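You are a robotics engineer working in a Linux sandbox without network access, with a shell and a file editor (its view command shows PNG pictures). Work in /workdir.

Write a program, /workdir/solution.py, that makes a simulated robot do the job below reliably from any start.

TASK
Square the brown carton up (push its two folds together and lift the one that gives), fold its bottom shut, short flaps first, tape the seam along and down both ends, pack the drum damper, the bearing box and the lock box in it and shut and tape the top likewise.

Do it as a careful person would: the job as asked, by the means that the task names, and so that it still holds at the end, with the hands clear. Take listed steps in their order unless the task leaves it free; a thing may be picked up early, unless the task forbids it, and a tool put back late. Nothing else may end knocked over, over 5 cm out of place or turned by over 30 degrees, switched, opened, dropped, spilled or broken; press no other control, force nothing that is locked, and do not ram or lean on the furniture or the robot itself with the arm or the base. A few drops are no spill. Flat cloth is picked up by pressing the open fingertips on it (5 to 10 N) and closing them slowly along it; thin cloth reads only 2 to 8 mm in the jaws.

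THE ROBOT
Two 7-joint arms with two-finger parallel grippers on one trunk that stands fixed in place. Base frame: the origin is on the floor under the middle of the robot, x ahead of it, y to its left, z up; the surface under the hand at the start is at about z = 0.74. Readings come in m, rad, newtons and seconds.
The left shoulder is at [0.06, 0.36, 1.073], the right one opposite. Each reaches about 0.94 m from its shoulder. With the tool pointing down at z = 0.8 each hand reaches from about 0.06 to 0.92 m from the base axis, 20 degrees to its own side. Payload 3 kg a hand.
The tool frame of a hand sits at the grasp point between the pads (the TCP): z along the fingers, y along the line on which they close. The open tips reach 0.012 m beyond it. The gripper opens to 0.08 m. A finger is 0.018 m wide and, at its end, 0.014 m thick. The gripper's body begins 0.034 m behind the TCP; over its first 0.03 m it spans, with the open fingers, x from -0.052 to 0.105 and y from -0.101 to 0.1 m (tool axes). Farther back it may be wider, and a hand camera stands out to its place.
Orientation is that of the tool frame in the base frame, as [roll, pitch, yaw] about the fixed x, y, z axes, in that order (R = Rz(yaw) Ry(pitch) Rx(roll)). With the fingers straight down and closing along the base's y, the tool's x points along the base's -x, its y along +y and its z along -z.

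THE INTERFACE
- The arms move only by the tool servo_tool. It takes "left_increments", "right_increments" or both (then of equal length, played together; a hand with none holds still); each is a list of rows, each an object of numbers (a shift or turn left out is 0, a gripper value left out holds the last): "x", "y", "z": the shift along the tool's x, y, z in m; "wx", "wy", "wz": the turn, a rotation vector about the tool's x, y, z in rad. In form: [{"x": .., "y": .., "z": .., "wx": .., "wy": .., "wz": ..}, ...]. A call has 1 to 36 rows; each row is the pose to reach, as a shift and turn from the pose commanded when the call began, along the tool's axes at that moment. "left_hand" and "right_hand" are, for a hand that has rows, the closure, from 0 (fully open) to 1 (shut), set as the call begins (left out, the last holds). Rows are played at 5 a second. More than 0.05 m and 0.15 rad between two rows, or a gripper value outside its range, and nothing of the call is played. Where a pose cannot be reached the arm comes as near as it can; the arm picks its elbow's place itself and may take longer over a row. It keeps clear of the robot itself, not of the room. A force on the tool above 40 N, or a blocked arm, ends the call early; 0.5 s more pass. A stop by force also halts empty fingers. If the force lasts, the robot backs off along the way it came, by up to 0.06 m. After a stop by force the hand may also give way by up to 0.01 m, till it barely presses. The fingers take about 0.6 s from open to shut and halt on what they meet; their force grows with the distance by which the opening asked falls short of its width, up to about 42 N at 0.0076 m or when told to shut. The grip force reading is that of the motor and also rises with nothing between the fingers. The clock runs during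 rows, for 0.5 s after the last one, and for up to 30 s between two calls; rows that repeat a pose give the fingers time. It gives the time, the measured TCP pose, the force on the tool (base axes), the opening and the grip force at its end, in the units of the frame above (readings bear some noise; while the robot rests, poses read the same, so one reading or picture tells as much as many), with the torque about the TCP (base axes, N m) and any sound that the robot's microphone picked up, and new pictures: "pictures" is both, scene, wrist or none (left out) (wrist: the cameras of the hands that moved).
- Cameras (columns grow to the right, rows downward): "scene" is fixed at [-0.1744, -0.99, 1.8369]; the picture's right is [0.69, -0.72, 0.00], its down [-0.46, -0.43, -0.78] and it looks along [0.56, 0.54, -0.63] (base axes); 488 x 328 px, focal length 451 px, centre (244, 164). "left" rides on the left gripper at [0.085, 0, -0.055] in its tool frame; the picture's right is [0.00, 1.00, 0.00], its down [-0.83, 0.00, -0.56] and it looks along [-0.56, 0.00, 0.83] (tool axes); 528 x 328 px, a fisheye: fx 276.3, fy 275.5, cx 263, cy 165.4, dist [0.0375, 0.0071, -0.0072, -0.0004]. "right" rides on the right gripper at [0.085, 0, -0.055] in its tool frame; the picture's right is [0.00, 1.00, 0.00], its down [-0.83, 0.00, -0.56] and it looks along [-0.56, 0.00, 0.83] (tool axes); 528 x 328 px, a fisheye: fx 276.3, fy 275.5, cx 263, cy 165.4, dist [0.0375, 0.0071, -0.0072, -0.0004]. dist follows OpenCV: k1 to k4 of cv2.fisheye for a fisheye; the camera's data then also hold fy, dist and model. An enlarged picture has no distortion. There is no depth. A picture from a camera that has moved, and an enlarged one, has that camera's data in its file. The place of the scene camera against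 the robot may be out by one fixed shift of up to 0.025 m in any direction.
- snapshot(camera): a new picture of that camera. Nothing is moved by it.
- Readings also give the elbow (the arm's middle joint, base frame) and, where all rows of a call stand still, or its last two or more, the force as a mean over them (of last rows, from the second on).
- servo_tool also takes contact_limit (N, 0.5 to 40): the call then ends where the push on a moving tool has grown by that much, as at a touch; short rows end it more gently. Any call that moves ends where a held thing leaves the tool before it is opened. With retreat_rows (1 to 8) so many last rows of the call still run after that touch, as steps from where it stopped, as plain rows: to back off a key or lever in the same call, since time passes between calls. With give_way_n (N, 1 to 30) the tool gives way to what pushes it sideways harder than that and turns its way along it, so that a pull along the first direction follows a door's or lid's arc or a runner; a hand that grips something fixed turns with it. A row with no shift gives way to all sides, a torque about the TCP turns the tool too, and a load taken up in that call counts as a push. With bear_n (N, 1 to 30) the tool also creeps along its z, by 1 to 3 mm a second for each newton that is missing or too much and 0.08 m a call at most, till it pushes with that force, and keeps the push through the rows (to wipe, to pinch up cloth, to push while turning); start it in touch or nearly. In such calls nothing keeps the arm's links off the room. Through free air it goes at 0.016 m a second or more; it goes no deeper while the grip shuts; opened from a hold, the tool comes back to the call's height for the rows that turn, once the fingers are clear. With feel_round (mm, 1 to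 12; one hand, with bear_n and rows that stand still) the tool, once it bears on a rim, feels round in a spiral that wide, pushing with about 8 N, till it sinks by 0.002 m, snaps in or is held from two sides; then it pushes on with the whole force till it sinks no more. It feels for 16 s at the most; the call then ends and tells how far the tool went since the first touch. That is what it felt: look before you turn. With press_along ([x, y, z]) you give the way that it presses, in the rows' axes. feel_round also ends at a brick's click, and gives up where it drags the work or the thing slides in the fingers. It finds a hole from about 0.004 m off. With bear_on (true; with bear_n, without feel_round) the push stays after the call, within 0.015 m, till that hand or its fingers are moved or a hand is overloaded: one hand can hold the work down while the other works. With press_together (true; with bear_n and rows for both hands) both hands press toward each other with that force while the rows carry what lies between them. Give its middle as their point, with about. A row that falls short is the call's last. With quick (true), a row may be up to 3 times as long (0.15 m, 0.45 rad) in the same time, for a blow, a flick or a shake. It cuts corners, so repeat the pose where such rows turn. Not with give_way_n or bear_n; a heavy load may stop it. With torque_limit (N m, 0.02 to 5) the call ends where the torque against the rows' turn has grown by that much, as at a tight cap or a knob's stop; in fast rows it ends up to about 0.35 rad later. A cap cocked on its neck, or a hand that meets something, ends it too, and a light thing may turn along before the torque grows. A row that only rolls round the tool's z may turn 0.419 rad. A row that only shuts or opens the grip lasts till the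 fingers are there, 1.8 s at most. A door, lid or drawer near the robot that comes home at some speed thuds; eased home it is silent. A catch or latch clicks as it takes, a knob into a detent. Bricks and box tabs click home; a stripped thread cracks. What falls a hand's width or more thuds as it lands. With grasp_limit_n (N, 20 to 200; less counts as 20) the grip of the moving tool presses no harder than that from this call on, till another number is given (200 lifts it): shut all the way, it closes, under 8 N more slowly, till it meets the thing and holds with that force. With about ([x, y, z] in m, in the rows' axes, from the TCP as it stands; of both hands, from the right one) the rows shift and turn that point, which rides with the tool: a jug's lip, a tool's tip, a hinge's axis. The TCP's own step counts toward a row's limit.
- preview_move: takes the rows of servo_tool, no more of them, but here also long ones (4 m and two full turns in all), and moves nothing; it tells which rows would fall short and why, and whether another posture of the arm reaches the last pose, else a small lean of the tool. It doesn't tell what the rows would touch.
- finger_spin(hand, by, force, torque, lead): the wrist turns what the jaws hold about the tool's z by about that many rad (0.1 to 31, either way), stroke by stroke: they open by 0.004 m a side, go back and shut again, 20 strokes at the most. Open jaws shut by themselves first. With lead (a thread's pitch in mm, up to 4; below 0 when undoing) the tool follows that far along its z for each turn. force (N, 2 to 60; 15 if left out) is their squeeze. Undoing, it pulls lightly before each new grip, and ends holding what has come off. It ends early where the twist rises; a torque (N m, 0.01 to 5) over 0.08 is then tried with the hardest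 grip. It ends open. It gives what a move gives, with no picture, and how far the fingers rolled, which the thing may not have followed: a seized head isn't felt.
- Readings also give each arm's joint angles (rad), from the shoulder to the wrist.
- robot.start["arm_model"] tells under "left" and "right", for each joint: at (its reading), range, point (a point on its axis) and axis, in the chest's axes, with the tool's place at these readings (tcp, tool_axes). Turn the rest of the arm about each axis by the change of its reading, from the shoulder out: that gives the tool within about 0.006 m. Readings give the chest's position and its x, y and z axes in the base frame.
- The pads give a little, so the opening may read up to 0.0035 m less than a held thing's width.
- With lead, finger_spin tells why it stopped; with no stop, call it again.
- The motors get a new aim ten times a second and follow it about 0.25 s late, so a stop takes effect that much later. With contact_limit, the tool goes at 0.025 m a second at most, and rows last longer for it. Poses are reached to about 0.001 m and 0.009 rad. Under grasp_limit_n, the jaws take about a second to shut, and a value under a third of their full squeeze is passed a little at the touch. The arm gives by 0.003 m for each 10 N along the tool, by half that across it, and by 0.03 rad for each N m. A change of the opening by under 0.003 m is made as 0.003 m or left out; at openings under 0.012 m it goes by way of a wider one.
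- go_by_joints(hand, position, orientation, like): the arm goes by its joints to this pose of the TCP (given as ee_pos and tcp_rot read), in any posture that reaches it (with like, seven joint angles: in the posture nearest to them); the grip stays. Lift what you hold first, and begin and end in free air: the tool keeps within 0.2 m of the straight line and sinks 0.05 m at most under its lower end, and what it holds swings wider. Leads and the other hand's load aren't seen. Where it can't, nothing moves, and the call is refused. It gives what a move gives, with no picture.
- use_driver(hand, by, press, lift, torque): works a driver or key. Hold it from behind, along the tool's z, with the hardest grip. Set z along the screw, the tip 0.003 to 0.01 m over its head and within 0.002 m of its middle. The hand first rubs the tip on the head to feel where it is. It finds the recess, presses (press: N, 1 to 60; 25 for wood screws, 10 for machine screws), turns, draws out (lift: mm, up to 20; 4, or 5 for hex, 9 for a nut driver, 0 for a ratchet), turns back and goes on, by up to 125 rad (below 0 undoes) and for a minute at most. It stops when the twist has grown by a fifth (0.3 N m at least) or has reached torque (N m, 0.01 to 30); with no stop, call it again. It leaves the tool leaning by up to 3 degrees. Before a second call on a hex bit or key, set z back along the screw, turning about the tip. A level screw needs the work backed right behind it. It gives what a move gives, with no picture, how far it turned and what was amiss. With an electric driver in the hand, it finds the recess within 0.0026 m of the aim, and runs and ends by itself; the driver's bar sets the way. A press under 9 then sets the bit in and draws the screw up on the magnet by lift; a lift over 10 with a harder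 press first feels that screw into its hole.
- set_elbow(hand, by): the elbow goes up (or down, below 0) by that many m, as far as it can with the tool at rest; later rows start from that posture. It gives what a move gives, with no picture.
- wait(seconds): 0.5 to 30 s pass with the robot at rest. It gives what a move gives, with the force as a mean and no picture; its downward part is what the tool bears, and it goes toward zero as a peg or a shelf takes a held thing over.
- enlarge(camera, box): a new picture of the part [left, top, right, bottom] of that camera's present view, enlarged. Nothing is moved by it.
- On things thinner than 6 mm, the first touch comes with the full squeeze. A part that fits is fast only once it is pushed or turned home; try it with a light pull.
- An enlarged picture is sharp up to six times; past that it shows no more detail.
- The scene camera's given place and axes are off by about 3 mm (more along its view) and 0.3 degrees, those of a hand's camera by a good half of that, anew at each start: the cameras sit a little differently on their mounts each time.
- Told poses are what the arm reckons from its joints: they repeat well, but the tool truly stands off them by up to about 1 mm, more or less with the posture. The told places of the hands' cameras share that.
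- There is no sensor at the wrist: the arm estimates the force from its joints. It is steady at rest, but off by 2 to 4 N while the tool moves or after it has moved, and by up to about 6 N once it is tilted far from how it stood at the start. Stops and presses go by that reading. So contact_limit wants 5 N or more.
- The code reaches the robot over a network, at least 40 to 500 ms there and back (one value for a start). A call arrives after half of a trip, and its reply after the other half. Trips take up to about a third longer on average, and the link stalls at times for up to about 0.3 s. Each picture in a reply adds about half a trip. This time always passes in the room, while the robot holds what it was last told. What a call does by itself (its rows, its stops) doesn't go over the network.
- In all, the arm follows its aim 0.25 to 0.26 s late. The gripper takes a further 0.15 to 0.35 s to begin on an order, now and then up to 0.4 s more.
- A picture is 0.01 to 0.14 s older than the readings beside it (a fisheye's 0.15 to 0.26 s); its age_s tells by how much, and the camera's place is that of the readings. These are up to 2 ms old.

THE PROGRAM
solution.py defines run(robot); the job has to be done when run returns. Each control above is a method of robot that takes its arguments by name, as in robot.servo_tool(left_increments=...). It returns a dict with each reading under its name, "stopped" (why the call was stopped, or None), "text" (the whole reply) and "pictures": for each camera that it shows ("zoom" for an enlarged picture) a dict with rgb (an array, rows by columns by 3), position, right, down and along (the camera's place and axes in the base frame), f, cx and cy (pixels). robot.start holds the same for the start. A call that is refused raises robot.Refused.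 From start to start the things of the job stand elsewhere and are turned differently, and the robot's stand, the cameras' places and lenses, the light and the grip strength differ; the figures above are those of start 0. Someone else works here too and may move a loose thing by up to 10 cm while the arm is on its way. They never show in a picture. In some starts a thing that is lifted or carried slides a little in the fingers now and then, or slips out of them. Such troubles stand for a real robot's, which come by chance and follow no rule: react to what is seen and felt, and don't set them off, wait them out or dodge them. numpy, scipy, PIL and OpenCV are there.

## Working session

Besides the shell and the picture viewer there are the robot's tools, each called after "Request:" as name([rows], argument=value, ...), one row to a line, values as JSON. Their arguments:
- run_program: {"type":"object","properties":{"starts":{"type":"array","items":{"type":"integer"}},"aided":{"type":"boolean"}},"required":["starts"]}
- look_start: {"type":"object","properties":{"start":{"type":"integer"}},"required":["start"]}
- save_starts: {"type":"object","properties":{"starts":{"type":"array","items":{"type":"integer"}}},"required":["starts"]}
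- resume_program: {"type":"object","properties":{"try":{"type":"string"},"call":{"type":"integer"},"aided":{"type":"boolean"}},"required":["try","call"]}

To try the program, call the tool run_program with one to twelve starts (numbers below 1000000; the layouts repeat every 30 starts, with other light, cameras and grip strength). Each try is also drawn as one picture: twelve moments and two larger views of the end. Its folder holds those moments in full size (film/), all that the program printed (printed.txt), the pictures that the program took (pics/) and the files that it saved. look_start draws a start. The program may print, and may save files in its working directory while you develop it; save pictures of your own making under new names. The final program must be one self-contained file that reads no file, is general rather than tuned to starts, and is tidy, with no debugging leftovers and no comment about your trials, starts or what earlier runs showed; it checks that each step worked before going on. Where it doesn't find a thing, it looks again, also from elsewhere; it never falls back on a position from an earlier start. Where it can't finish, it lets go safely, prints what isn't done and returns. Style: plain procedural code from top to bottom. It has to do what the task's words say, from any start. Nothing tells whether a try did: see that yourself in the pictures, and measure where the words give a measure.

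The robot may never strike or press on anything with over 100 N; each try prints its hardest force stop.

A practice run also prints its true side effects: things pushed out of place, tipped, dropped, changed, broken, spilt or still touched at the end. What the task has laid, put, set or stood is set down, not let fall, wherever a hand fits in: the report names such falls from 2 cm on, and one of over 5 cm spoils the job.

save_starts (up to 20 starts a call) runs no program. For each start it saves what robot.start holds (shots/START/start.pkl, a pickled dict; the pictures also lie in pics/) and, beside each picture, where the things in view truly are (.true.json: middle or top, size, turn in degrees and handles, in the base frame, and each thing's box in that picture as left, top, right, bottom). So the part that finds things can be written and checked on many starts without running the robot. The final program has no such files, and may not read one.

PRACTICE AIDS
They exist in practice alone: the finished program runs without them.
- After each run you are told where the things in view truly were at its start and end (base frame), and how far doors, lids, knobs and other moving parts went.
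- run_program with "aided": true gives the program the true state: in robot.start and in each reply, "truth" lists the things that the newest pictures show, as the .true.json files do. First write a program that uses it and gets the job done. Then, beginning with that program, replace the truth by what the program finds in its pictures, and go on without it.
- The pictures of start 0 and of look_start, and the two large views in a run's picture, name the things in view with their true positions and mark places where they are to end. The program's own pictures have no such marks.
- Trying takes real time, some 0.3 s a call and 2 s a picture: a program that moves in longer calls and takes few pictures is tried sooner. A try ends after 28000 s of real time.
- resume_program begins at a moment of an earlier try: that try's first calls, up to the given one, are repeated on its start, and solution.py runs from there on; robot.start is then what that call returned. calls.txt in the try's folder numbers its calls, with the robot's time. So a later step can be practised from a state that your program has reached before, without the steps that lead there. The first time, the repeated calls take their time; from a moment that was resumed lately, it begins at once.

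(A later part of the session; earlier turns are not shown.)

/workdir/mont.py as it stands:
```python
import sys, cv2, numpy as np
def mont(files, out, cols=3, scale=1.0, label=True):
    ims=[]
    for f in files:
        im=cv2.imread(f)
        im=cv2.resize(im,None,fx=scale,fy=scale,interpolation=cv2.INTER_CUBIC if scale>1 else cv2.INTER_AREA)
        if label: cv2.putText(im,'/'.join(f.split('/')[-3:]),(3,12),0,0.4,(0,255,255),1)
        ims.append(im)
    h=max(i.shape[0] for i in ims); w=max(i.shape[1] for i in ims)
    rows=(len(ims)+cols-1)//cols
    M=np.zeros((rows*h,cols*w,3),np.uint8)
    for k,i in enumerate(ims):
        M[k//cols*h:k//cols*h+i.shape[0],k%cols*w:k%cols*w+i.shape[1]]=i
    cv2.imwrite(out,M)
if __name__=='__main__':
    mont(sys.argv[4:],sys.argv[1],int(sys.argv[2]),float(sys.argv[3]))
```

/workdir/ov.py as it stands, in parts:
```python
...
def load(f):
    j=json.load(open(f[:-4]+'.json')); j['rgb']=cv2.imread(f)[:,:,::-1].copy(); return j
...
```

View /workdir/v/a.png

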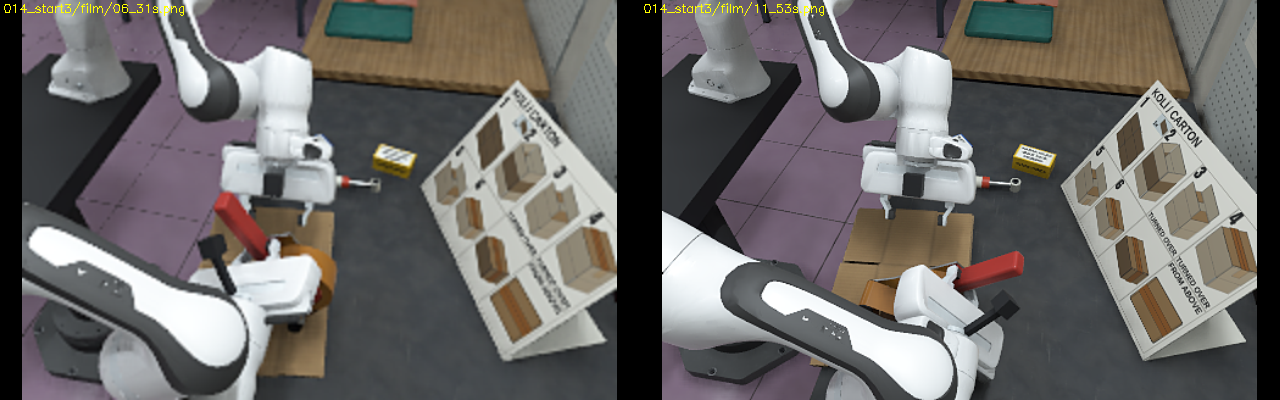

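```bash
cd /workdir; cat lib.py; cat mk.sh; ls; ls runs
```

```text
import numpy as np, cv2, json
from scipy.spatial.transform import Rotation as Rot
HANDS=('left','right')
X,Y,Z=np.eye(3)
def unit(v):
    v=np.asarray(v,float); return v/np.linalg.norm(v)
def rot(axis,deg): return Rot.from_rotvec(unit(axis)*np.radians(deg)).as_matrix()
def pose(p=(0,0,0),R=np.eye(3)):
    T=np.eye(4); T[:3,:3]=R; T[:3,3]=p; return T
def inv(T): return pose(-T[:3,:3].T@T[:3,3],T[:3,:3].T)
def at(T,p): return np.asarray(p,float)@T[:3,:3].T+T[:3,3]
def aim(z,x):
    z=unit(z); x=unit(np.asarray(x,float)-z*np.dot(x,z)); return np.array([x,np.cross(z,x),z]).T
def shifted(T,d): return pose(T[:3,3]+d,T[:3,:3])
DOWN=aim(-Z,-X)
def gap(A,B): return np.linalg.norm(A[:3,3]-B[:3,3]), Rot.from_matrix(A[:3,:3].T@B[:3,:3]).magnitude()
def blend(A,B,s):
    w=Rot.from_matrix(A[:3,:3].T@B[:3,:3]).as_rotvec()
    return pose(A[:3,3]+s*(B[:3,3]-A[:3,3]),A[:3,:3]@Rot.from_rotvec(s*w).as_matrix())
class S: pass
def measured(h): return pose(S.last[h+'_ee_pos'],Rot.from_euler('xyz',S.last[h+'_tcp_rot']).as_matrix())
def force(h): return np.array(S.last[h+'_contact_force'])
def begin(robot):
    S.robot=robot; S.last=robot.start
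    if 'left_ee_pos' not in S.last: S.last=robot.wait(seconds=0.5)
    S.cmd={h:measured(h) for h in HANDS}; S.truth={}; S.n=0
    keep(robot.start)
def keep(r):
    if r.get('truth'):
        t=r['truth']
        if isinstance(t,dict): t=t.get('things',t)
        S.seen={a['name']:a for a in t}; S.truth.update(S.seen)
    return r
def rows_of(A,path):
    out=[]
    for B in path:
        D=inv(A)@B; w=Rot.from_matrix(D[:3,:3]).as_rotvec()
        out.append(dict(zip(('x','y','z','wx','wy','wz'),map(float,[*D[:3,3],*w]))))
    return out
def move(left=None,right=None,step=0.03,turn=0.12,grip=None,rest=0,quiet=False,**opt):
    way={h:(w if isinstance(w,list) else [w]) for h,w in zip(HANDS,(left,right)) if w is not None}
    grip=grip or {}
    for h in grip: way.setdefault(h,[S.cmd[h]])
    n=max(map(len,way.values()))
    way={h:[S.cmd[h]]+w+[w[-1]]*(n-len(w)) for h,w in way.items()}
    path={h:[] for h in way}
    for i in range(n):
        k=max(1,*[int(np.ceil(max(d/step,a/turn)-1e-6)) for d,a in (gap(w[i],w[i+1]) for w in way.values())])
        for h,w in way.items(): path[h]+=[blend(w[i],w[i+1],(j+1)/k) for j in range(k)]
    for h in path: path[h]+=[path[h][-1]]*rest
    total=len(next(iter(path.values())))
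    for i in range(0,total,36):
        args={h+'_increments':rows_of(S.cmd[h],p[i:i+36]) for h,p in path.items()}
        args.update({h+'_hand':float(g) for h,g in grip.items()})
        S.last=keep(S.robot.servo_tool(**args,**opt))
        for h,p in path.items():
            S.cmd[h]=p[i:i+36][-1]
            d,a=gap(S.cmd[h],measured(h))
            if S.last['stopped'] or d>0.005+0.0006*np.linalg.norm(force(h)) or a>0.08 or 'bear_n' in opt or 'give_way_n' in opt:
                if not S.last['stopped']: print('  resync',h,round(d,4),round(a,3))
                S.cmd[h]=measured(h)
        if not quiet: status(path)
        extra=[l for l in S.last['text'].split('\n') if not l.startswith(('time','left_','right_','chest','left joints','right joints','stops so','stopped in'))]
        if extra and not quiet: print('   #',extra)
        if S.last['stopped'] or 'out of reach' in S.last['text']: return False
    return True
def status(hands=HANDS):
    r=S.last
    print('t%.1f'%r['time'],*[f"{h[0]} {np.round(r[h+'_ee_pos'],4).tolist()} F{r[h+'_contact_force']} w{r[h+'_gripper_width']}" for h in hands],r['stopped'] or '',r.get('sound',''))
def snap(cam='scene'):
    r=keep(S.robot.snapshot(camera=cam)); return r['pictures'][cam]
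def angles():
    print('   ',' '.join(n.replace('brown carton ','').replace(' ','_').replace('_flap','')+'=%.0f'%t['now'] for n,t in sorted(S.seen.items()) if 'now' in t and abs(t['now'])>0.5),'| in',[S.seen['brown carton inside'][k] for k in ('top','yaw')] if 'brown carton inside' in S.seen else None, [S.seen['brown carton'][k] for k in ('centre','yaw','tilt')] if 'brown carton' in S.seen else None)
def save(name,pic): cv2.imwrite(name+'.png',pic['rgb'][:,:,::-1])
CAMR=np.array([[0,1,0],[-.8275,0,-.5614],[-.5614,0,.8275]]).T
CAM=pose([0.085,0,-0.055],CAMR)
def looking(c,tgt,down):
    a=unit(np.array(tgt,float)-c); d=np.array(down,float); d=unit(d-a*(a@d))
    return pose(c,np.array([np.cross(d,a),d,a]).T)@inv(CAM)
def zoom(cam,P,half=60):
    pic=snap(cam); u,v=project(pic,P); h,w=pic['rgb'].shape[:2]
    u=np.clip(u,half*1.4,w-half*1.4); v=np.clip(v,half,h-half)
    return keep(S.robot.enlarge(camera=cam,box=[int(u-half*1.4),int(v-half),int(u+half*1.4),int(v+half)]))['pictures']['zoom']
def project(pic,P):
    d=(np.asarray(P,float)-pic['position'])@np.array([pic['right'],pic['down'],pic['along']]).T
    if pic.get('model')=='fisheye':
        r=np.hypot(d[...,0],d[...,1]); t=np.arctan2(r,d[...,2]); k=pic['dist']
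        s=t*(1+k[0]*t**2+k[1]*t**4+k[2]*t**6+k[3]*t**8)/np.maximum(r,1e-9)
    else: s=1/d[...,2]
    return np.stack([pic['cx']+pic['f']*d[...,0]*s,pic['cy']+pic.get('fy',pic['f'])*d[...,1]*s],-1)
def mid(cam,half=60):
    return keep(S.robot.enlarge(camera=cam,box=[int(264-half*1.4),164-half,int(264+half*1.4),164+half]))['pictures']['zoom']
#!/bin/bash
cat lib.py "$@" > solution.py
e1.py
e2.py
e3.py
e4.py
kin.py
lib.py
mk.sh
mont.py
ov.py
pics
runs
shots
solution.py
start0
v
002_start6
003_start6
004_start9
005_start9
006_start5
007_start5
008_start3
009_start3
010_start3
011_start3
012_start3
013_start3
014_start3
```

```bash
cd /workdir; cat e1.py; echo ------; cat e3.py; echo ------; cat e4.py; echo -----; cat kin.py; echo ----; cat ov.py
```

```text
L,W=0.21,0.15
def run(robot):
    begin(robot)
    c=S.truth['brown carton']; yaw=c['yaw']+90
    F=pose([*c['centre'][:2],0.74],rot(Z,yaw))@pose([0,0.105,0])  # origin at fold A
    def PL(y,z,tilt=9): return F@pose([0,y,z],rot(X,-tilt)@rot(Z,-90)@DOWN)@pose([0.008,0,-0.012])
    def PR(y,z,tilt=12): return F@pose([0,y,z],rot(X,tilt)@rot(Z,-90)@DOWN)@pose([-0.008,0,-0.012])
    move(left=PL(0.02,0.15),right=PR(-0.38,0.15),grip={'left':0.5,'right':0.5},quiet=True)
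    move(left=PL(0.01,0.02),right=PR(-0.37,0.025),step=0.02,quiet=True)
    zl,zr=0.004,0.009
    move(left=[PL(0.005,0.008),PL(0.005,zl)],right=[PR(-0.365,0.015),PR(-0.365,zr)],step=0.006,rest=2,quiet=True)
    move(left=PL(-0.008,zl),right=PR(-0.352,zr),step=0.004,rest=1,quiet=True)
    def both(th,pre,rad=0):
        t=np.radians(th); sh=0.5*W*(1-np.cos(min(t,np.pi/2)))
        back=max(0,0.019-0.068/np.tan(t))
        return dict(left=PL(-pre-sh+back,zl+np.clip(th-30,0,40)*0.0001,9+np.clip((th-30)*0.4,0,16)),right=PR(-L-(W-rad)*np.cos(t)+pre-sh,0.004+(W-rad)*np.sin(t),12+np.clip(th-30,0,60)*0.2))
    for th,pre in ((10,.012),(18,.008),(28,.004),(40,0.002),(55,0.002),(70,0.002),(80,0.001),(90,0.001)):
        move(**both(th,pre),step=0.008,turn=0.06,rest=1,pictures='scene')
        print(th,end=''); angles()
    move(right=both(90,0.001,0.003)['right'],rest=1)
    move(left=[shifted(S.cmd['left'],[0,0.03,0.03]),shifted(S.cmd['left'],[-0.05,0.2,0.2])],pictures='scene'); angles()
    for th in (100,110,120,130,140,150,160,140,120,110,100,90,80):
        move(right=both(th,0.001,0.003)['right'],step=0.008,rest=1,pictures='scene')
        print(th,end=''); angles()
    move(right=shifted(S.cmd['right'],[0,-0.05,0.05]),step=0.008,rest=1,pictures='scene'); angles()
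------
GRIP=pose([-0.042,-0.015,0.030],DOWN)       # tool in gun frame (origin on the table)
ROLLER=np.array([0.141,-0.0505,0.029])
def gun_tool(p,lean,grip,B=np.eye(4)):
    R=rot(Y,-lean)@np.array([-Z,X,-Y]).T
    return B@pose(p,R)@pose(-ROLLER)@grip
def gun_truth():
    g=S.seen.get('red tape gun')
    if g:
        T=inv(measured('right')); c=at(T,g['centre']); h=at(T,g['handles'][0])
        print('   gun in tool: centre',c.round(4),'handle',h.round(4),'pitch %.1f'%np.degrees(np.arctan2((c-h)[2],-(c-h)[0])),g['tilt'],g['yaw'])
def run(robot):
    begin(robot)
    move(right=pose([0.7,-0.5,0.95],DOWN),left=pose([0.6,0.2,1.0],DOWN),pictures='wrist')
    g=S.truth['red tape gun']; G=pose([*g['centre'][:2],0.74],rot(Z,g['yaw']))
    T=G@GRIP
    move(right=[shifted(T,[0,0,0.08]),T],grip={'right':0.4},rest=1,pictures='wrist'); gun_truth()
    move(grip={'right':1},rest=7,pictures='wrist'); gun_truth(); print(S.last['right_gripper_force'])
    move(right=shifted(T,[0,0,0.04]),step=0.01,rest=1,pictures='wrist'); gun_truth()
    move(right=shifted(T,[0,0,0.13]),step=0.02,rest=3,pictures='both'); gun_truth()
    y=-0.29
    move(right=[shifted(T,[-0.08,0.03,0.22]),gun_tool([0.72,y,0.85],25,pose([-0.042,-0.015,0.03],rot(Y,-16)@DOWN))],left=looking(np.array([0.68,0.02,0.98]),[0.68,y,0.90],Z),step=0.03,turn=0.1,rest=3,pictures='both'); gun_truth()
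    print(S.last['text'])
------
GRIP=pose([-0.043,-0.017,0.030],DOWN)       # tool in gun frame (origin on the table)
ROLLER=np.array([0.141,-0.0505,0.029])
def gun_tool(p,lean,B=np.eye(4)):
    R=rot(Y,-lean)@np.array([-Z,X,-Y]).T
    return B@pose(p,R)@pose(-ROLLER)@GRIP
def roller(): return (measured('right')@inv(GRIP)@pose(ROLLER))[:3,3]
def gun_truth():
    g=S.seen.get('red tape gun')
    if g:
        T=inv(measured('right')); c=at(T,g['centre']); h=at(T,g['handles'][0])
        print('   gun in tool: centre',c.round(4),'handle',h.round(4), 'roller',roller().round(4),'tq',S.last['right_wrist_torque'],[n for n in S.seen if 'tape' in n and 'gun' not in n])
def run(robot):
    begin(robot)
    y=-0.29; z=0.7525+0.012
    move(right=gun_tool([0.76,y,z+0.015],25),left=looking(np.array([0.70,-0.06,0.87]),[0.70,y,0.78],Z),rest=2)
    move(right=gun_tool([0.76,y,z-0.012],25),contact_limit=5,step=0.002)
    z=roller()[2]
    mid('left',60); gun_truth()
    for x in (0.74,0.66):
        move(right=gun_tool([x,y,z-0.002],25),step=0.005,rest=2)
        mid('left',60); gun_truth()
    for lean in (0,-30,-45,-55):
        move(right=gun_tool([0.66,y,z-0.001+(0.002 if lean<-50 else 0)],lean),step=0.02,rest=2)
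        mid('left',60); gun_truth()
    move(right=shifted(S.cmd['right'],[-0.02,0,0.03]),step=0.005,rest=2)
    mid('left',60); gun_truth()
-----
import numpy as np, pickle
from lib import *
M=pickle.load(open('/workdir/shots/0/start.pkl','rb'))['arm_model']
CH=np.array([0,0,1.073])
def rv(a,t):
    K=np.array([[0,-a[2],a[1]],[a[2],0,-a[0]],[-a[1],a[0],0]]); return np.eye(3)+np.sin(t)*K+(1-np.cos(t))*K@K
def fk(h,q,full=False):
    m=M[h]; R=np.eye(3); p=np.zeros(3); pts=[]; axs=[]
    for i in range(7):
        a=unit(m['axis'][i]); c=np.array(m['point'][i])
        pts.append(R@c+p+CH); axs.append(R@a)
        Ri=rv(a,q[i]-m['at'][i]); p=p+R@(c-Ri@c); R=R@Ri
    T=pose(R@np.array(m['tcp'])+p+CH,R@np.array(m['tool_axes']).T)
    return (T,np.array(pts),np.array(axs)) if full else T
def ik(h,T,q0,it=100,mid=0.02):
    lo,hi=np.array(M[h]['range']).T; q=np.array(q0,float); c=(lo+hi)/2
    for k in range(it):
        A,P,W=fk(h,q,True)
        e=np.r_[T[:3,3]-A[:3,3],0.3*Rot.from_matrix(T[:3,:3]@A[:3,:3].T).as_rotvec()]
        if np.linalg.norm(e)<2e-4 and k>15: break
        J=np.vstack([np.cross(W,A[:3,3]-P).T,0.3*W.T])
        Jp=J.T@np.linalg.inv(J@J.T+1e-4*np.eye(6))
        g=-((q-c)/((hi-lo)/2))**5*(0.3 if k<it*0.7 else 0)
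        d=Jp@e+(np.eye(7)-Jp@J)@g
        d*=min(1,0.3/max(1e-9,abs(d).max()))
        q=np.clip(q+d,lo,hi)
    return q,np.linalg.norm(e),np.minimum(q-lo,hi-q).min()
def ik_all(h,T,n=20,seed=0):
    rng=np.random.default_rng(seed); lo,hi=np.array(M[h]['range']).T; out=[]
    for i in range(n):
        q0=np.array(M[h]['at']) if i==0 else rng.uniform(lo,hi)*np.array([.5,.6,.5,1,1,1,1])
        q,e,m=ik(h,T,q0)
        if e<1e-3: out.append((m,q))
    return sorted(out,key=lambda a:-a[0])
if __name__=='__main__':
    np.set_printoptions(precision=2,suppress=True,linewidth=200)
    print(fk('left',[0.522, 0.752, -0.031, 1.292, 0.026, 1.096, 2.009]))
    for name,h,p,R in [('gun fwd','right',[0.7,-0.25,1.07],aim(X,Z)),('gun fwd','right',[0.7,0.0,1.07],aim(X,Z)),('gun fwd hi','right',[0.65,-0.25,1.15],aim(X,Z)),
        ('gun fwd cam dn','right',[0.7,-0.25,1.07],aim(X,-Z)),
        ('side','right',[0.7,-0.25,0.85],aim(Y,Z)),('side','left',[0.7,0.0,0.85],aim(-Y,Z)),('side','left',[0.7,0.0,0.85],aim(-Y,X)),('side','left',[0.7,0.0,0.85],aim(-Y,-X))]:
        print(name,h,p)
        for m,q in ik_all(h,pose(p,R),12)[:4]: print('   ',round(m,2),q,fk(h,q,True)[1][3])
----
import json,glob,sys
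from lib import *
def load(f):
    j=json.load(open(f[:-4]+'.json')); j['rgb']=cv2.imread(f)[:,:,::-1].copy(); return j
def project(pic,P):
    d=(np.asarray(P,float)-pic['position'])@np.array([pic['right'],pic['down'],pic['along']]).T
    if pic.get('model')=='fisheye':
        r=np.hypot(d[...,0],d[...,1]); t=np.arctan2(r,d[...,2]); k=pic['dist']
        s=t*(1+k[0]*t**2+k[1]*t**4+k[2]*t**6+k[3]*t**8)/np.maximum(r,1e-9)
    else: s=1/d[...,2]
    return np.stack([pic['cx']+pic['f']*d[...,0]*s,pic['cy']+pic.get('fy',pic['f'])*d[...,1]*s],-1)
def plane(pic,o,u,v,ur,vr,res):
    a=np.arange(*ur,res); b=np.arange(*vr,res)
    P=np.array(o)+a[None,:,None]*np.array(u)+b[:,None,None]*np.array(v)
    m=project(pic,P).astype(np.float32)-0.5
    return cv2.remap(pic['rgb'],m[...,0],m[...,1],cv2.INTER_LINEAR)
def grid(im,ur,vr,res,g=0.02):
    im=im.copy(); o=im.copy()
    for x in np.arange(np.ceil(ur[0]/g),ur[1]/g)*g:
        c=int(round((x-ur[0])/res)); cv2.line(o,(c,0),(c,9999),(255,255,0),1); cv2.putText(im,'%d'%round(x*1000),(c+1,10),0,0.3,(0,255,255))
    for y in np.arange(np.ceil(vr[0]/g),vr[1]/g)*g:
        c=int(round((y-vr[0])/res)); cv2.line(o,(0,c),(9999,c),(255,255,0),1); cv2.putText(im,'%d'%round(y*1000),(1,c-1),0,0.3,(0,255,255))
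    return cv2.addWeighted(im,0.75,o,0.25,0)
```

View /workdir/start0/pics/000_scene.png

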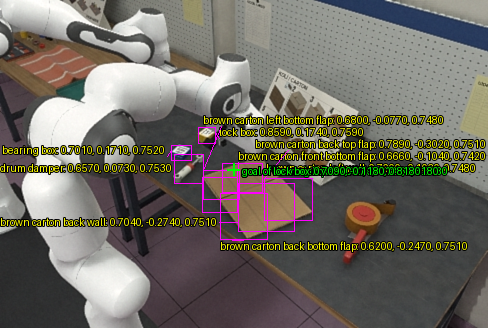

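```bash
cd /workdir; python3 -c "
import json,glob
for f in sorted(glob.glob('shots/3/pics/*scene*.true.json')):
    t=json.load(open(f))
    if isinstance(t,dict): 
        print([k for k in t]); t=t.get('things',t)
    for a in t: print(a)
"; ls runs/011_start3 runs/011_start3/pics | head -60; cat runs/011_start3/calls.txt | cut -c1-150; tail -40 runs/011_start3/printed.txt
```

```text
['time_s', 'things']
{'name': 'brown carton', 'centre': [0.672, -0.145, 0.742], 'size': [0.21, 0.101, 0.004], 'yaw': -85.0, 'tilt': 0, 'foot_top_z': [0.74, 0.743]}
{'name': 'drum damper', 'centre': [0.797, 0.063, 0.753], 'size': [0.166, 0.026, 0.027], 'yaw': 2.0, 'tilt': 0, 'foot_top_z': [0.74, 0.767], 'box': [234, 142, 294, 158]}
{'name': 'brown carton inside', 'top': [0.627, -0.149, 0.818], 'size': [0.198, 0.138], 'yaw': -85.0}
{'name': 'bearing box', 'centre': [0.716, 0.176, 0.752], 'size': [0.056, 0.056, 0.024], 'yaw': -51.0, 'tilt': 0, 'foot_top_z': [0.74, 0.764], 'box': [230, 110, 255, 132]}
{'name': 'lock box', 'centre': [0.905, 0.147, 0.759], 'size': [0.09, 0.05, 0.038], 'yaw': -16.0, 'tilt': 0, 'foot_top_z': [0.74, 0.778], 'box': [287, 118, 324, 147]}
{'name': 'brown carton back bottom flap', 'centre': [0.597, -0.302, 0.751], 'handles': [[0.571, -0.339, 0.751]], 'moves': 'turns', 'axis': [0.09, -1.0, 0.0], 'pivot': [0.635, -0.299, 0.751], 'now': 0.0, 'shut_open': [90.0, 0.0], 'box': [121, 216, 178, 302]}
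{'name': 'brown carton right bottom flap', 'centre': [0.604, -0.332, 0.744], 'handles': [[0.572, -0.311, 0.744]], 'moves': 'turns', 'axis': [-0.09, 0.99, -0.03], 'pivot': [0.642, -0.328, 0.744], 'now': -0.0, 'shut_open': [90.0, 0.0], 'box': [124, 300, 158, 303]}
{'name': 'brown carton front bottom flap', 'centre': [0.583, -0.153, 0.742], 'handles': [[0.551, -0.122, 0.742]], 'moves': 'turns', 'axis': [-0.09, 1.0, 0.0], 'pivot': [0.621, -0.149, 0.742], 'now': 0.0, 'shut_open': [90.0, 0.0], 'box': [148, 171, 178, 217]}
{'name': 'brown carton back wall', 'centre': [0.686, -0.294, 0.751], 'moves': 'turns', 'axis': [-1.0, -0.09, 0.0], 'pivot': [0.696, -0.398, 0.749], 'now': 178.0, 'shut_open': [90.0, 0.0], 'box': [158, 216, 221, 308]}
{'name': 'brown carton left bottom flap', 'centre': [0.584, -0.123, 0.748], 'handles': [[0.557, -0.149, 0.749]], 'moves': 'turns', 'axis': [0.09, -0.99, 0.03], 'pivot': [0.622, -0.119, 0.748], 'now': 0.0, 'shut_open': [90.0, 0.0], 'box': [149, 170, 190, 216]}
{'name': 'brown carton right wall', 'centre': [0.689, -0.324, 0.744], 'moves': 'turns', 'axis': [-1.0, -0.09, 0.0], 'pivot': [0.682, -0.249, 0.743], 'now': 2.0, 'shut_open': [90.0, 0.0], 'box': [160, 304, 205, 308]}
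{'name': 'brown carton left wall', 'centre': [0.669, -0.115, 0.748], 'moves': 'turns', 'axis': [-1.0, -0.09, 0.0], 'pivot': [0.676, -0.189, 0.749], 'now': 2.0, 'shut_open': [90.0, 0.0], 'box': [180, 171, 226, 219]}
{'name': 'brown carton back top flap', 'centre': [0.774, -0.285, 0.751], 'handles': [[0.804, -0.283, 0.751]], 'moves': 'turns', 'axis': [-0.09, 1.0, 0.0], 'pivot': [0.736, -0.289, 0.751], 'now': 0.0, 'shut_open': [90.0, 0.0], 'box': [209, 220, 253, 309]}
{'name': 'brown carton right top flap', 'centre': [0.773, -0.316, 0.744], 'handles': [[0.803, -0.313, 0.744]], 'moves': 'turns', 'axis': [0.09, -0.99, 0.03], 'pivot': [0.735, -0.319, 0.744], 'now': -0.0, 'shut_open': [90.0, 0.0], 'box': [210, 306, 245, 309]}
{'name': 'brown carton left top flap', 'centre': [0.754, -0.107, 0.748], 'handles': [[0.783, -0.104, 0.748]], 'moves': 'turns', 'axis': [-0.09, 0.99, -0.03], 'pivot': [0.716, -0.11, 0.748], 'now': 0.0, 'shut_open': [90.0, 0.0], 'box': [219, 174, 254, 221]}
{'name': 'brown carton front top flap', 'centre': [0.76, -0.136, 0.742], 'handles': [[0.79, -0.133, 0.742]], 'moves': 'turns', 'axis': [0.09, -1.0, 0.0], 'pivot': [0.722, -0.14, 0.742], 'now': 0.0, 'shut_open': [90.0, 0.0], 'box': [221, 177, 256, 244]}
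runs/011_start3:
calls.txt
film
film.png
pics
printed.txt
solution.py

runs/011_start3/pics:
000_left.json
000_left.png
000_right.json
000_right.png
000_scene.json
000_scene.png
006_scene.json
006_scene.png
007_scene.json
007_scene.png
008_scene.json
008_scene.png
009_scene.json
009_scene.png
010_scene.json
010_scene.png
011_scene.json
011_scene.png
012_scene.json
012_scene.png
013_scene.json
013_scene.png
015_scene.json
015_scene.png
016_scene.json
016_scene.png
017_scene.json
017_scene.png
018_scene.json
018_scene.png
019_scene.json
019_scene.png
020_scene.json
020_scene.png
021_scene.json
021_scene.png
022_scene.json
022_scene.png
023_scene.json
023_scene.png
024_scene.json
024_scene.png
025_scene.json
025_scene.png
026_scene.json
026_scene.png
027_scene.json
027_scene.png
028_scene.json
028_scene.png
029_scene.json
1 3.3 s servo_tool
2 5.7 s servo_tool
3 7.8 s servo_tool
4 9.7 s servo_tool
5 11.4 s servo_tool
6 13.3 s servo_tool
7 15.4 s servo_tool
8 17.4 s servo_tool
9 19.5 s servo_tool
10 21.5 s servo_tool
11 23.1 s servo_tool
12 25.2 s servo_tool
13 26.7 s servo_tool
14 30.0 s servo_tool
15 32.3 s servo_tool
16 34.3 s servo_tool
17 36.4 s servo_tool
18 38.5 s servo_tool
19 40.6 s servo_tool
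20 42.5 s servo_tool
21 44.5 s servo_tool
22 46.1 s servo_tool
23 48.8 s servo_tool
24 50.9 s servo_tool
25 53.0 s servo_tool
26 55.1 s servo_tool
27 56.8 s servo_tool
28 59.8 s servo_tool
40    back_wall=140 left_wall=40 | in [[0.63, -0.167, 0.819], -85.0] [[0.674, -0.163, 0.742], -85.0, 0]
t19.5 l [0.6655, -0.0596, 0.7545] F[1.0, 2.5, -4.0] w0.04 r [0.6927, -0.3782, 0.8766] F[2.3, -4.3, 1.9] w0.04  
55    back_wall=124 left_wall=56 | in [[0.631, -0.183, 0.82], -85.0] [[0.676, -0.178, 0.743], -85.0, 1]
t21.5 l [0.6667, -0.0727, 0.7549] F[0.3, 0.6, -3.1] w0.04 r [0.6914, -0.3645, 0.892] F[2.2, -0.4, 1.9] w0.04 stopped in row 5 (left hand): the force on the tool passed its limit at 40 N (the readings are from after the stop); the commanded pose is now the measured one 
70    back_wall=111 left_wall=69 | in [[0.633, -0.197, 0.821], -85.0] [[0.677, -0.192, 0.744], -85.0, 1]
t23.1 l [0.6668, -0.075, 0.7549] F[0.6, 0.2, -4.3] w0.04 r [0.6917, -0.3603, 0.8945] F[2.5, -3.0, 0.2] w0.04 stopped in row 3 (left hand): the force on the tool passed its limit at 40 N (the readings are from after the stop); the commanded pose is now the measured one 
80    back_wall=109 left_wall=71 right_wall=71 | in [[0.633, -0.2, 0.821], -85.0] [[0.678, -0.194, 0.744], -85.0, 1]
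t25.2 l [0.6674, -0.0837, 0.7554] F[-0.1, 3.0, -4.3] w0.04 r [0.6892, -0.3364, 0.9033] F[1.2, -4.6, 2.9] w0.04  
90    back_wall=90 left_wall=90 right_wall=90 | in [[0.635, -0.223, 0.82], -85.0] [[0.68, -0.218, 0.743], -85.0, 1]
t26.7 r [0.6895, -0.3365, 0.9031] F[-0.2, -4.5, 8.4] w0.04  
t30.0 l [0.6168, 0.115, 0.9555] F[3.5, -2.4, -3.6] w0.04  
    back_wall=90 left_wall=90 right_wall=90 | in [[0.636, -0.223, 0.818], -85.0] [[0.68, -0.218, 0.742], -85.0, 0]
t32.3 r [0.6871, -0.309, 0.901] F[-1.3, -2.0, 10.0] w0.04  
100    back_wall=80 left_wall=100 right_wall=100 | in [[0.636, -0.223, 0.819], -84.0] [[0.68, -0.218, 0.742], -84.0, 0]
t34.3 r [0.6851, -0.2834, 0.8938] F[0.8, -0.5, 8.9] w0.04  
110    back_wall=69 left_wall=111 right_wall=111 | in [[0.636, -0.223, 0.818], -84.0] [[0.68, -0.218, 0.742], -84.0, 0]
t36.4 r [0.6824, -0.262, 0.8784] F[2.5, -2.3, 2.6] w0.04  
120    back_wall=60 left_wall=120 right_wall=120 | in [[0.635, -0.219, 0.818], -85.0] [[0.679, -0.215, 0.742], -85.0, 0]
t38.5 r [0.6812, -0.2412, 0.8643] F[1.2, -1.6, 1.7] w0.04  
130    back_wall=50 left_wall=130 right_wall=130 | in [[0.635, -0.216, 0.818], -85.0] [[0.68, -0.212, 0.742], -85.0, 0]
t40.6 r [0.6812, -0.227, 0.854] F[1.4, -6.7, 17.3] w0.0402  
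140    back_wall=45 left_wall=135 right_wall=135 | in [[0.636, -0.211, 0.818], -85.0] [[0.681, -0.207, 0.742], -85.0, 0]
t42.5 r [0.6838, -0.2215, 0.8523] F[4.1, 1.2, 1.9] w0.04 stopped in row 4 (right hand): the force on the tool passed its limit at 48 N (the readings are from after the stop); the commanded pose is now the measured one 
150    back_wall=45 left_wall=135 right_wall=135 | in [[0.637, -0.204, 0.818], -85.0] [[0.682, -0.199, 0.742], -85.0, 0]
t44.5 r [0.6862, -0.218, 0.8502] F[4.0, 1.0, 1.1] w0.04 stopped in row 5 (right hand): the force on the tool passed its limit at 47 N (the readings are from after the stop); the commanded pose is now the measured one 
160    back_wall=45 left_wall=135 right_wall=135 | in [[0.638, -0.198, 0.818], -85.0] [[0.682, -0.194, 0.742], -85.0, 0]
t46.1 r [0.6785, -0.2243, 0.8465] F[4.0, 1.1, 2.2] w0.04  
140    back_wall=46 left_wall=134 right_wall=134 | in [[0.636, -0.198, 0.818], -85.0] [[0.681, -0.194, 0.742], -85.0, 0]
t48.8 r [0.6818, -0.2627, 0.8796] F[3.1, -0.5, 0.5] w0.04  
120    back_wall=70 left_wall=110 right_wall=110 | in [[0.635, -0.191, 0.818], -85.0] [[0.68, -0.187, 0.742], -85.0, 0]
t50.9 r [0.6837, -0.2859, 0.8905] F[1.7, 0.1, 0.0] w0.04  
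110    back_wall=81 left_wall=99 right_wall=99 | in [[0.635, -0.19, 0.818], -85.0] [[0.68, -0.187, 0.742], -85.0, 0]
t53.0 r [0.6861, -0.3101, 0.8971] F[2.7, 0.3, -0.6] w0.04  
100    back_wall=89 left_wall=91 right_wall=91 | in [[0.635, -0.19, 0.818], -85.0] [[0.68, -0.187, 0.742], -85.0, 0]
t55.1 r [0.6882, -0.336, 0.8995] F[1.6, -0.4, -1.1] w0.04  
90    back_wall=89 left_wall=91 right_wall=91 | in [[0.635, -0.19, 0.818], -85.0] [[0.68, -0.187, 0.742], -85.0, 0]
t56.8 r [0.6896, -0.3481, 0.8968] F[1.7, 0.1, 1.0] w0.04  
80    back_wall=89 left_wall=91 right_wall=91 | in [[0.635, -0.19, 0.818], -85.0] [[0.68, -0.187, 0.742], -85.0, 0]
t59.8 r [0.6886, -0.3983, 0.9476] F[1.4, 1.2, -0.2] w0.04  
    back_wall=89 left_wall=91 right_wall=91 | in [[0.635, -0.19, 0.818], -85.0] [[0.68, -0.187, 0.742], -85.0, 0]
```

```bash
cd /workdir; ls v; ls runs/014_start3 runs/014_start3/pics; cat runs/014_start3/printed.txt | tail -40
```

```text
a.png
b.png
runs/014_start3:
calls.txt
film
film.png
pics
printed.txt
solution.py

runs/014_start3/pics:
011_left.json
011_left.png
011_right.json
011_right.png
011_scene.json
011_scene.png
015_zoom.json
015_zoom.png
017_zoom.json
017_zoom.png
020_zoom.json
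020_zoom.png
022_zoom.json
022_zoom.png
025_zoom.json
025_zoom.png
027_zoom.json
027_zoom.png
029_zoom.json
029_zoom.png
032_zoom.json
032_zoom.png
t28.0 l [0.7, -0.1616, 0.8728] F[2.0, -0.3, -4.6] w0.0799 r [0.7124, -0.2914, 0.9597] F[3.3, -1.0, -2.0] w0.0218  
t31.1 r [0.7124, -0.2907, 0.9446] F[6.7, -2.1, -1.0] w0.0218 stopped in row 11 (right hand): the force on the tool changed by as much as was asked; the commanded pose now lies on the row's line, as far along as the tool got 
   gun in tool: centre [-0.0428  0.0171 -0.0002] handle [ 0.0502 -0.0002 -0.0004] roller [ 0.7599 -0.2899  0.7637] tq [-0.44, 0.08, 0.74] []
t33.9 r [0.6927, -0.2916, 0.9443] F[6.4, -1.5, 6.4] w0.0218  
   gun in tool: centre [-0.043   0.0175 -0.0005] handle [ 0.0506  0.     -0.0003] roller [ 0.7414 -0.2901  0.7637] tq [-0.36, -0.31, 0.61] []
t39.0 r [0.6127, -0.2907, 0.9441] F[5.9, -0.8, 6.0] w0.0218  
   gun in tool: centre [-0.0428  0.0176 -0.0005] handle [ 0.0508  0.0002 -0.0001] roller [ 0.6616 -0.2889  0.7636] tq [-0.36, -0.2, 0.57] []
t41.8 r [0.6928, -0.2913, 0.9472] F[3.2, -1.3, 4.6] w0.0218  
   gun in tool: centre [-0.043   0.0167 -0.0008] handle [ 0.0508  0.0007 -0.0006] roller [ 0.6573 -0.2901  0.7636] tq [-0.58, 0.47, 0.34] []
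t44.7 r [0.7801, -0.2908, 0.9049] F[4.5, -0.8, -1.2] w0.022  
   gun in tool: centre [-0.0432  0.0169 -0.0001] handle [ 0.0503  0.0007 -0.0013] roller [ 0.6586 -0.2903  0.7627] tq [-0.23, 0.02, 0.5] []
t47.2 r [0.8148, -0.2926, 0.8786] F[1.2, -4.7, 21.0] w0.022  
   gun in tool: centre [-0.0433  0.0171  0.0002] handle [ 0.0513  0.001  -0.0012] roller [ 0.6604 -0.2914  0.773 ] tq [-0.41, 0.69, 0.44] []
  resync right 0.0327 0.085
t49.1 r [0.8256, -0.2931, 0.8751] F[8.1, -4.3, 34.3] w0.0221  
   # ['right hand out of reach, approached as far as the arm can: row 2 (row 2: the arm is stretched; short by 0.015 m and 0.087 rad)']
   gun in tool: centre [-0.0429  0.0177  0.0006] handle [ 0.0508  0.0021 -0.0004] roller [ 0.6628 -0.2907  0.783 ] tq [-0.32, 0.74, 0.31] []
  resync right 0.0212 0.016
t52.6 r [0.8018, -0.2904, 0.8844] F[3.9, -3.1, -3.6] w0.0218  
   gun in tool: centre [-0.0419  0.0175  0.0005] handle [ 0.0517  0.001  -0.0017] roller [ 0.6395 -0.2896  0.7915] tq [-0.25, -0.15, 0.24] []
```

View /workdir/runs/011_start3/film.png

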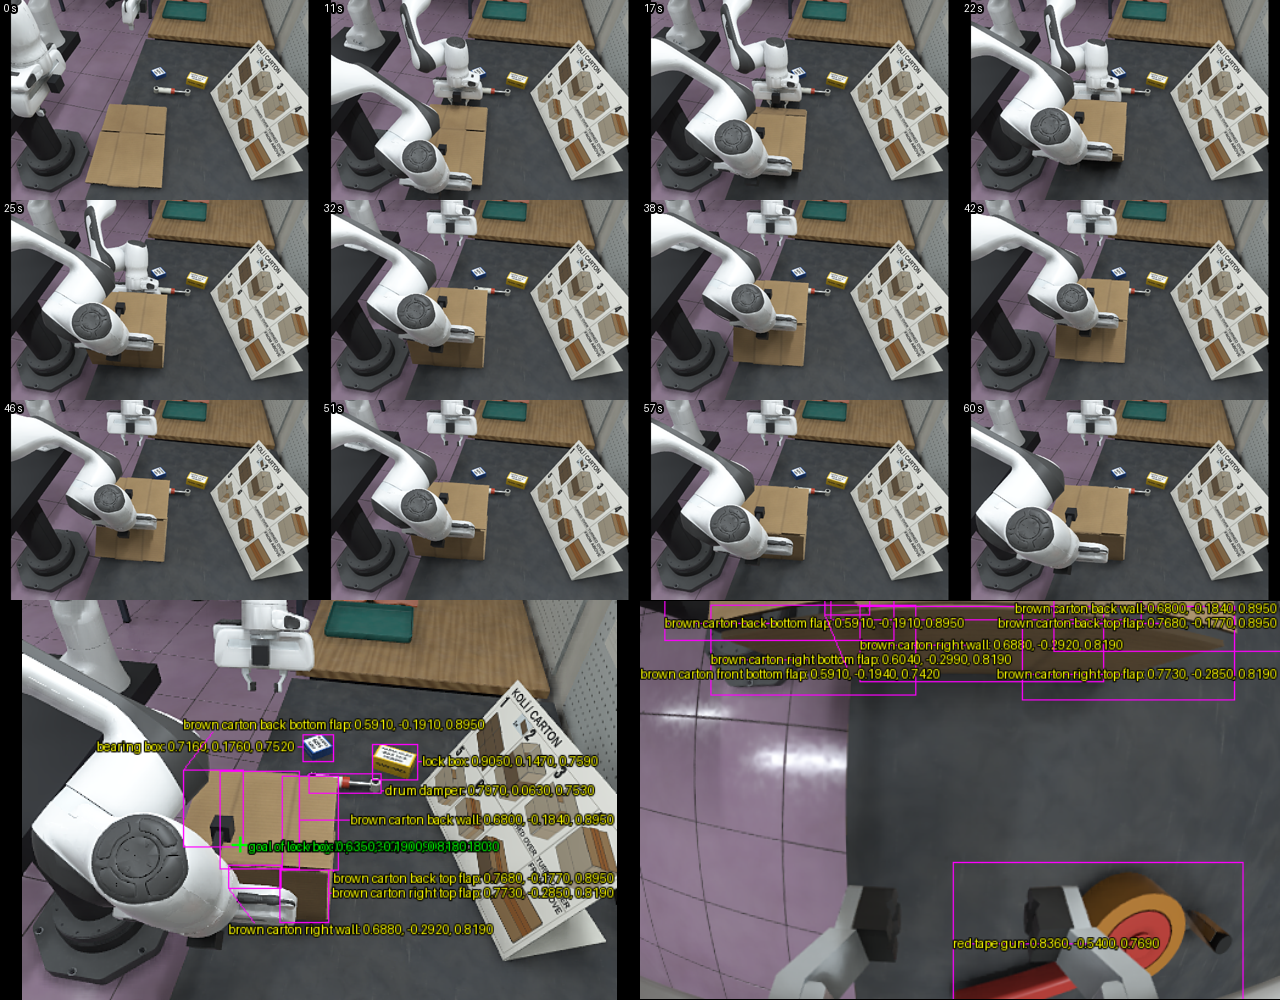

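```bash
cd /workdir; python3 mont.py v/a.png 3 1 runs/014_start3/pics/015_zoom.png runs/014_start3/pics/020_zoom.png runs/014_start3/pics/022_zoom.png runs/014_start3/pics/025_zoom.png runs/014_start3/pics/027_zoom.png runs/014_start3/pics/032_zoom.png; ls runs/012_start3/pics runs/013_start3/pics runs/002_start6/pics runs/003_start6/pics | grep -v json
```

```text
runs/002_start6/pics:
000_left.png
000_right.png
000_scene.png
001_zoom.png
002_zoom.png
003_zoom.png
005_right.png
006_zoom.png
008_right.png
011_right.png

runs/003_start6/pics:
000_left.png
000_right.png
000_scene.png
006_right.png
007_zoom.png
010_right.png
011_zoom.png
015_right.png
016_zoom.png
020_right.png
021_zoom.png

runs/012_start3/pics:
000_left.png
000_right.png
000_scene.png
001_left.png
001_right.png
005_scene.png
006_scene.png
007_zoom.png

runs/013_start3/pics:
000_left.png
000_right.png
000_scene.png
001_left.png
001_right.png
002_right.png
004_right.png
005_right.png
007_right.png
007_scene.png
008_left.png
008_right.png
008_scene.png
009_left.png
009_right.png
009_scene.png
```

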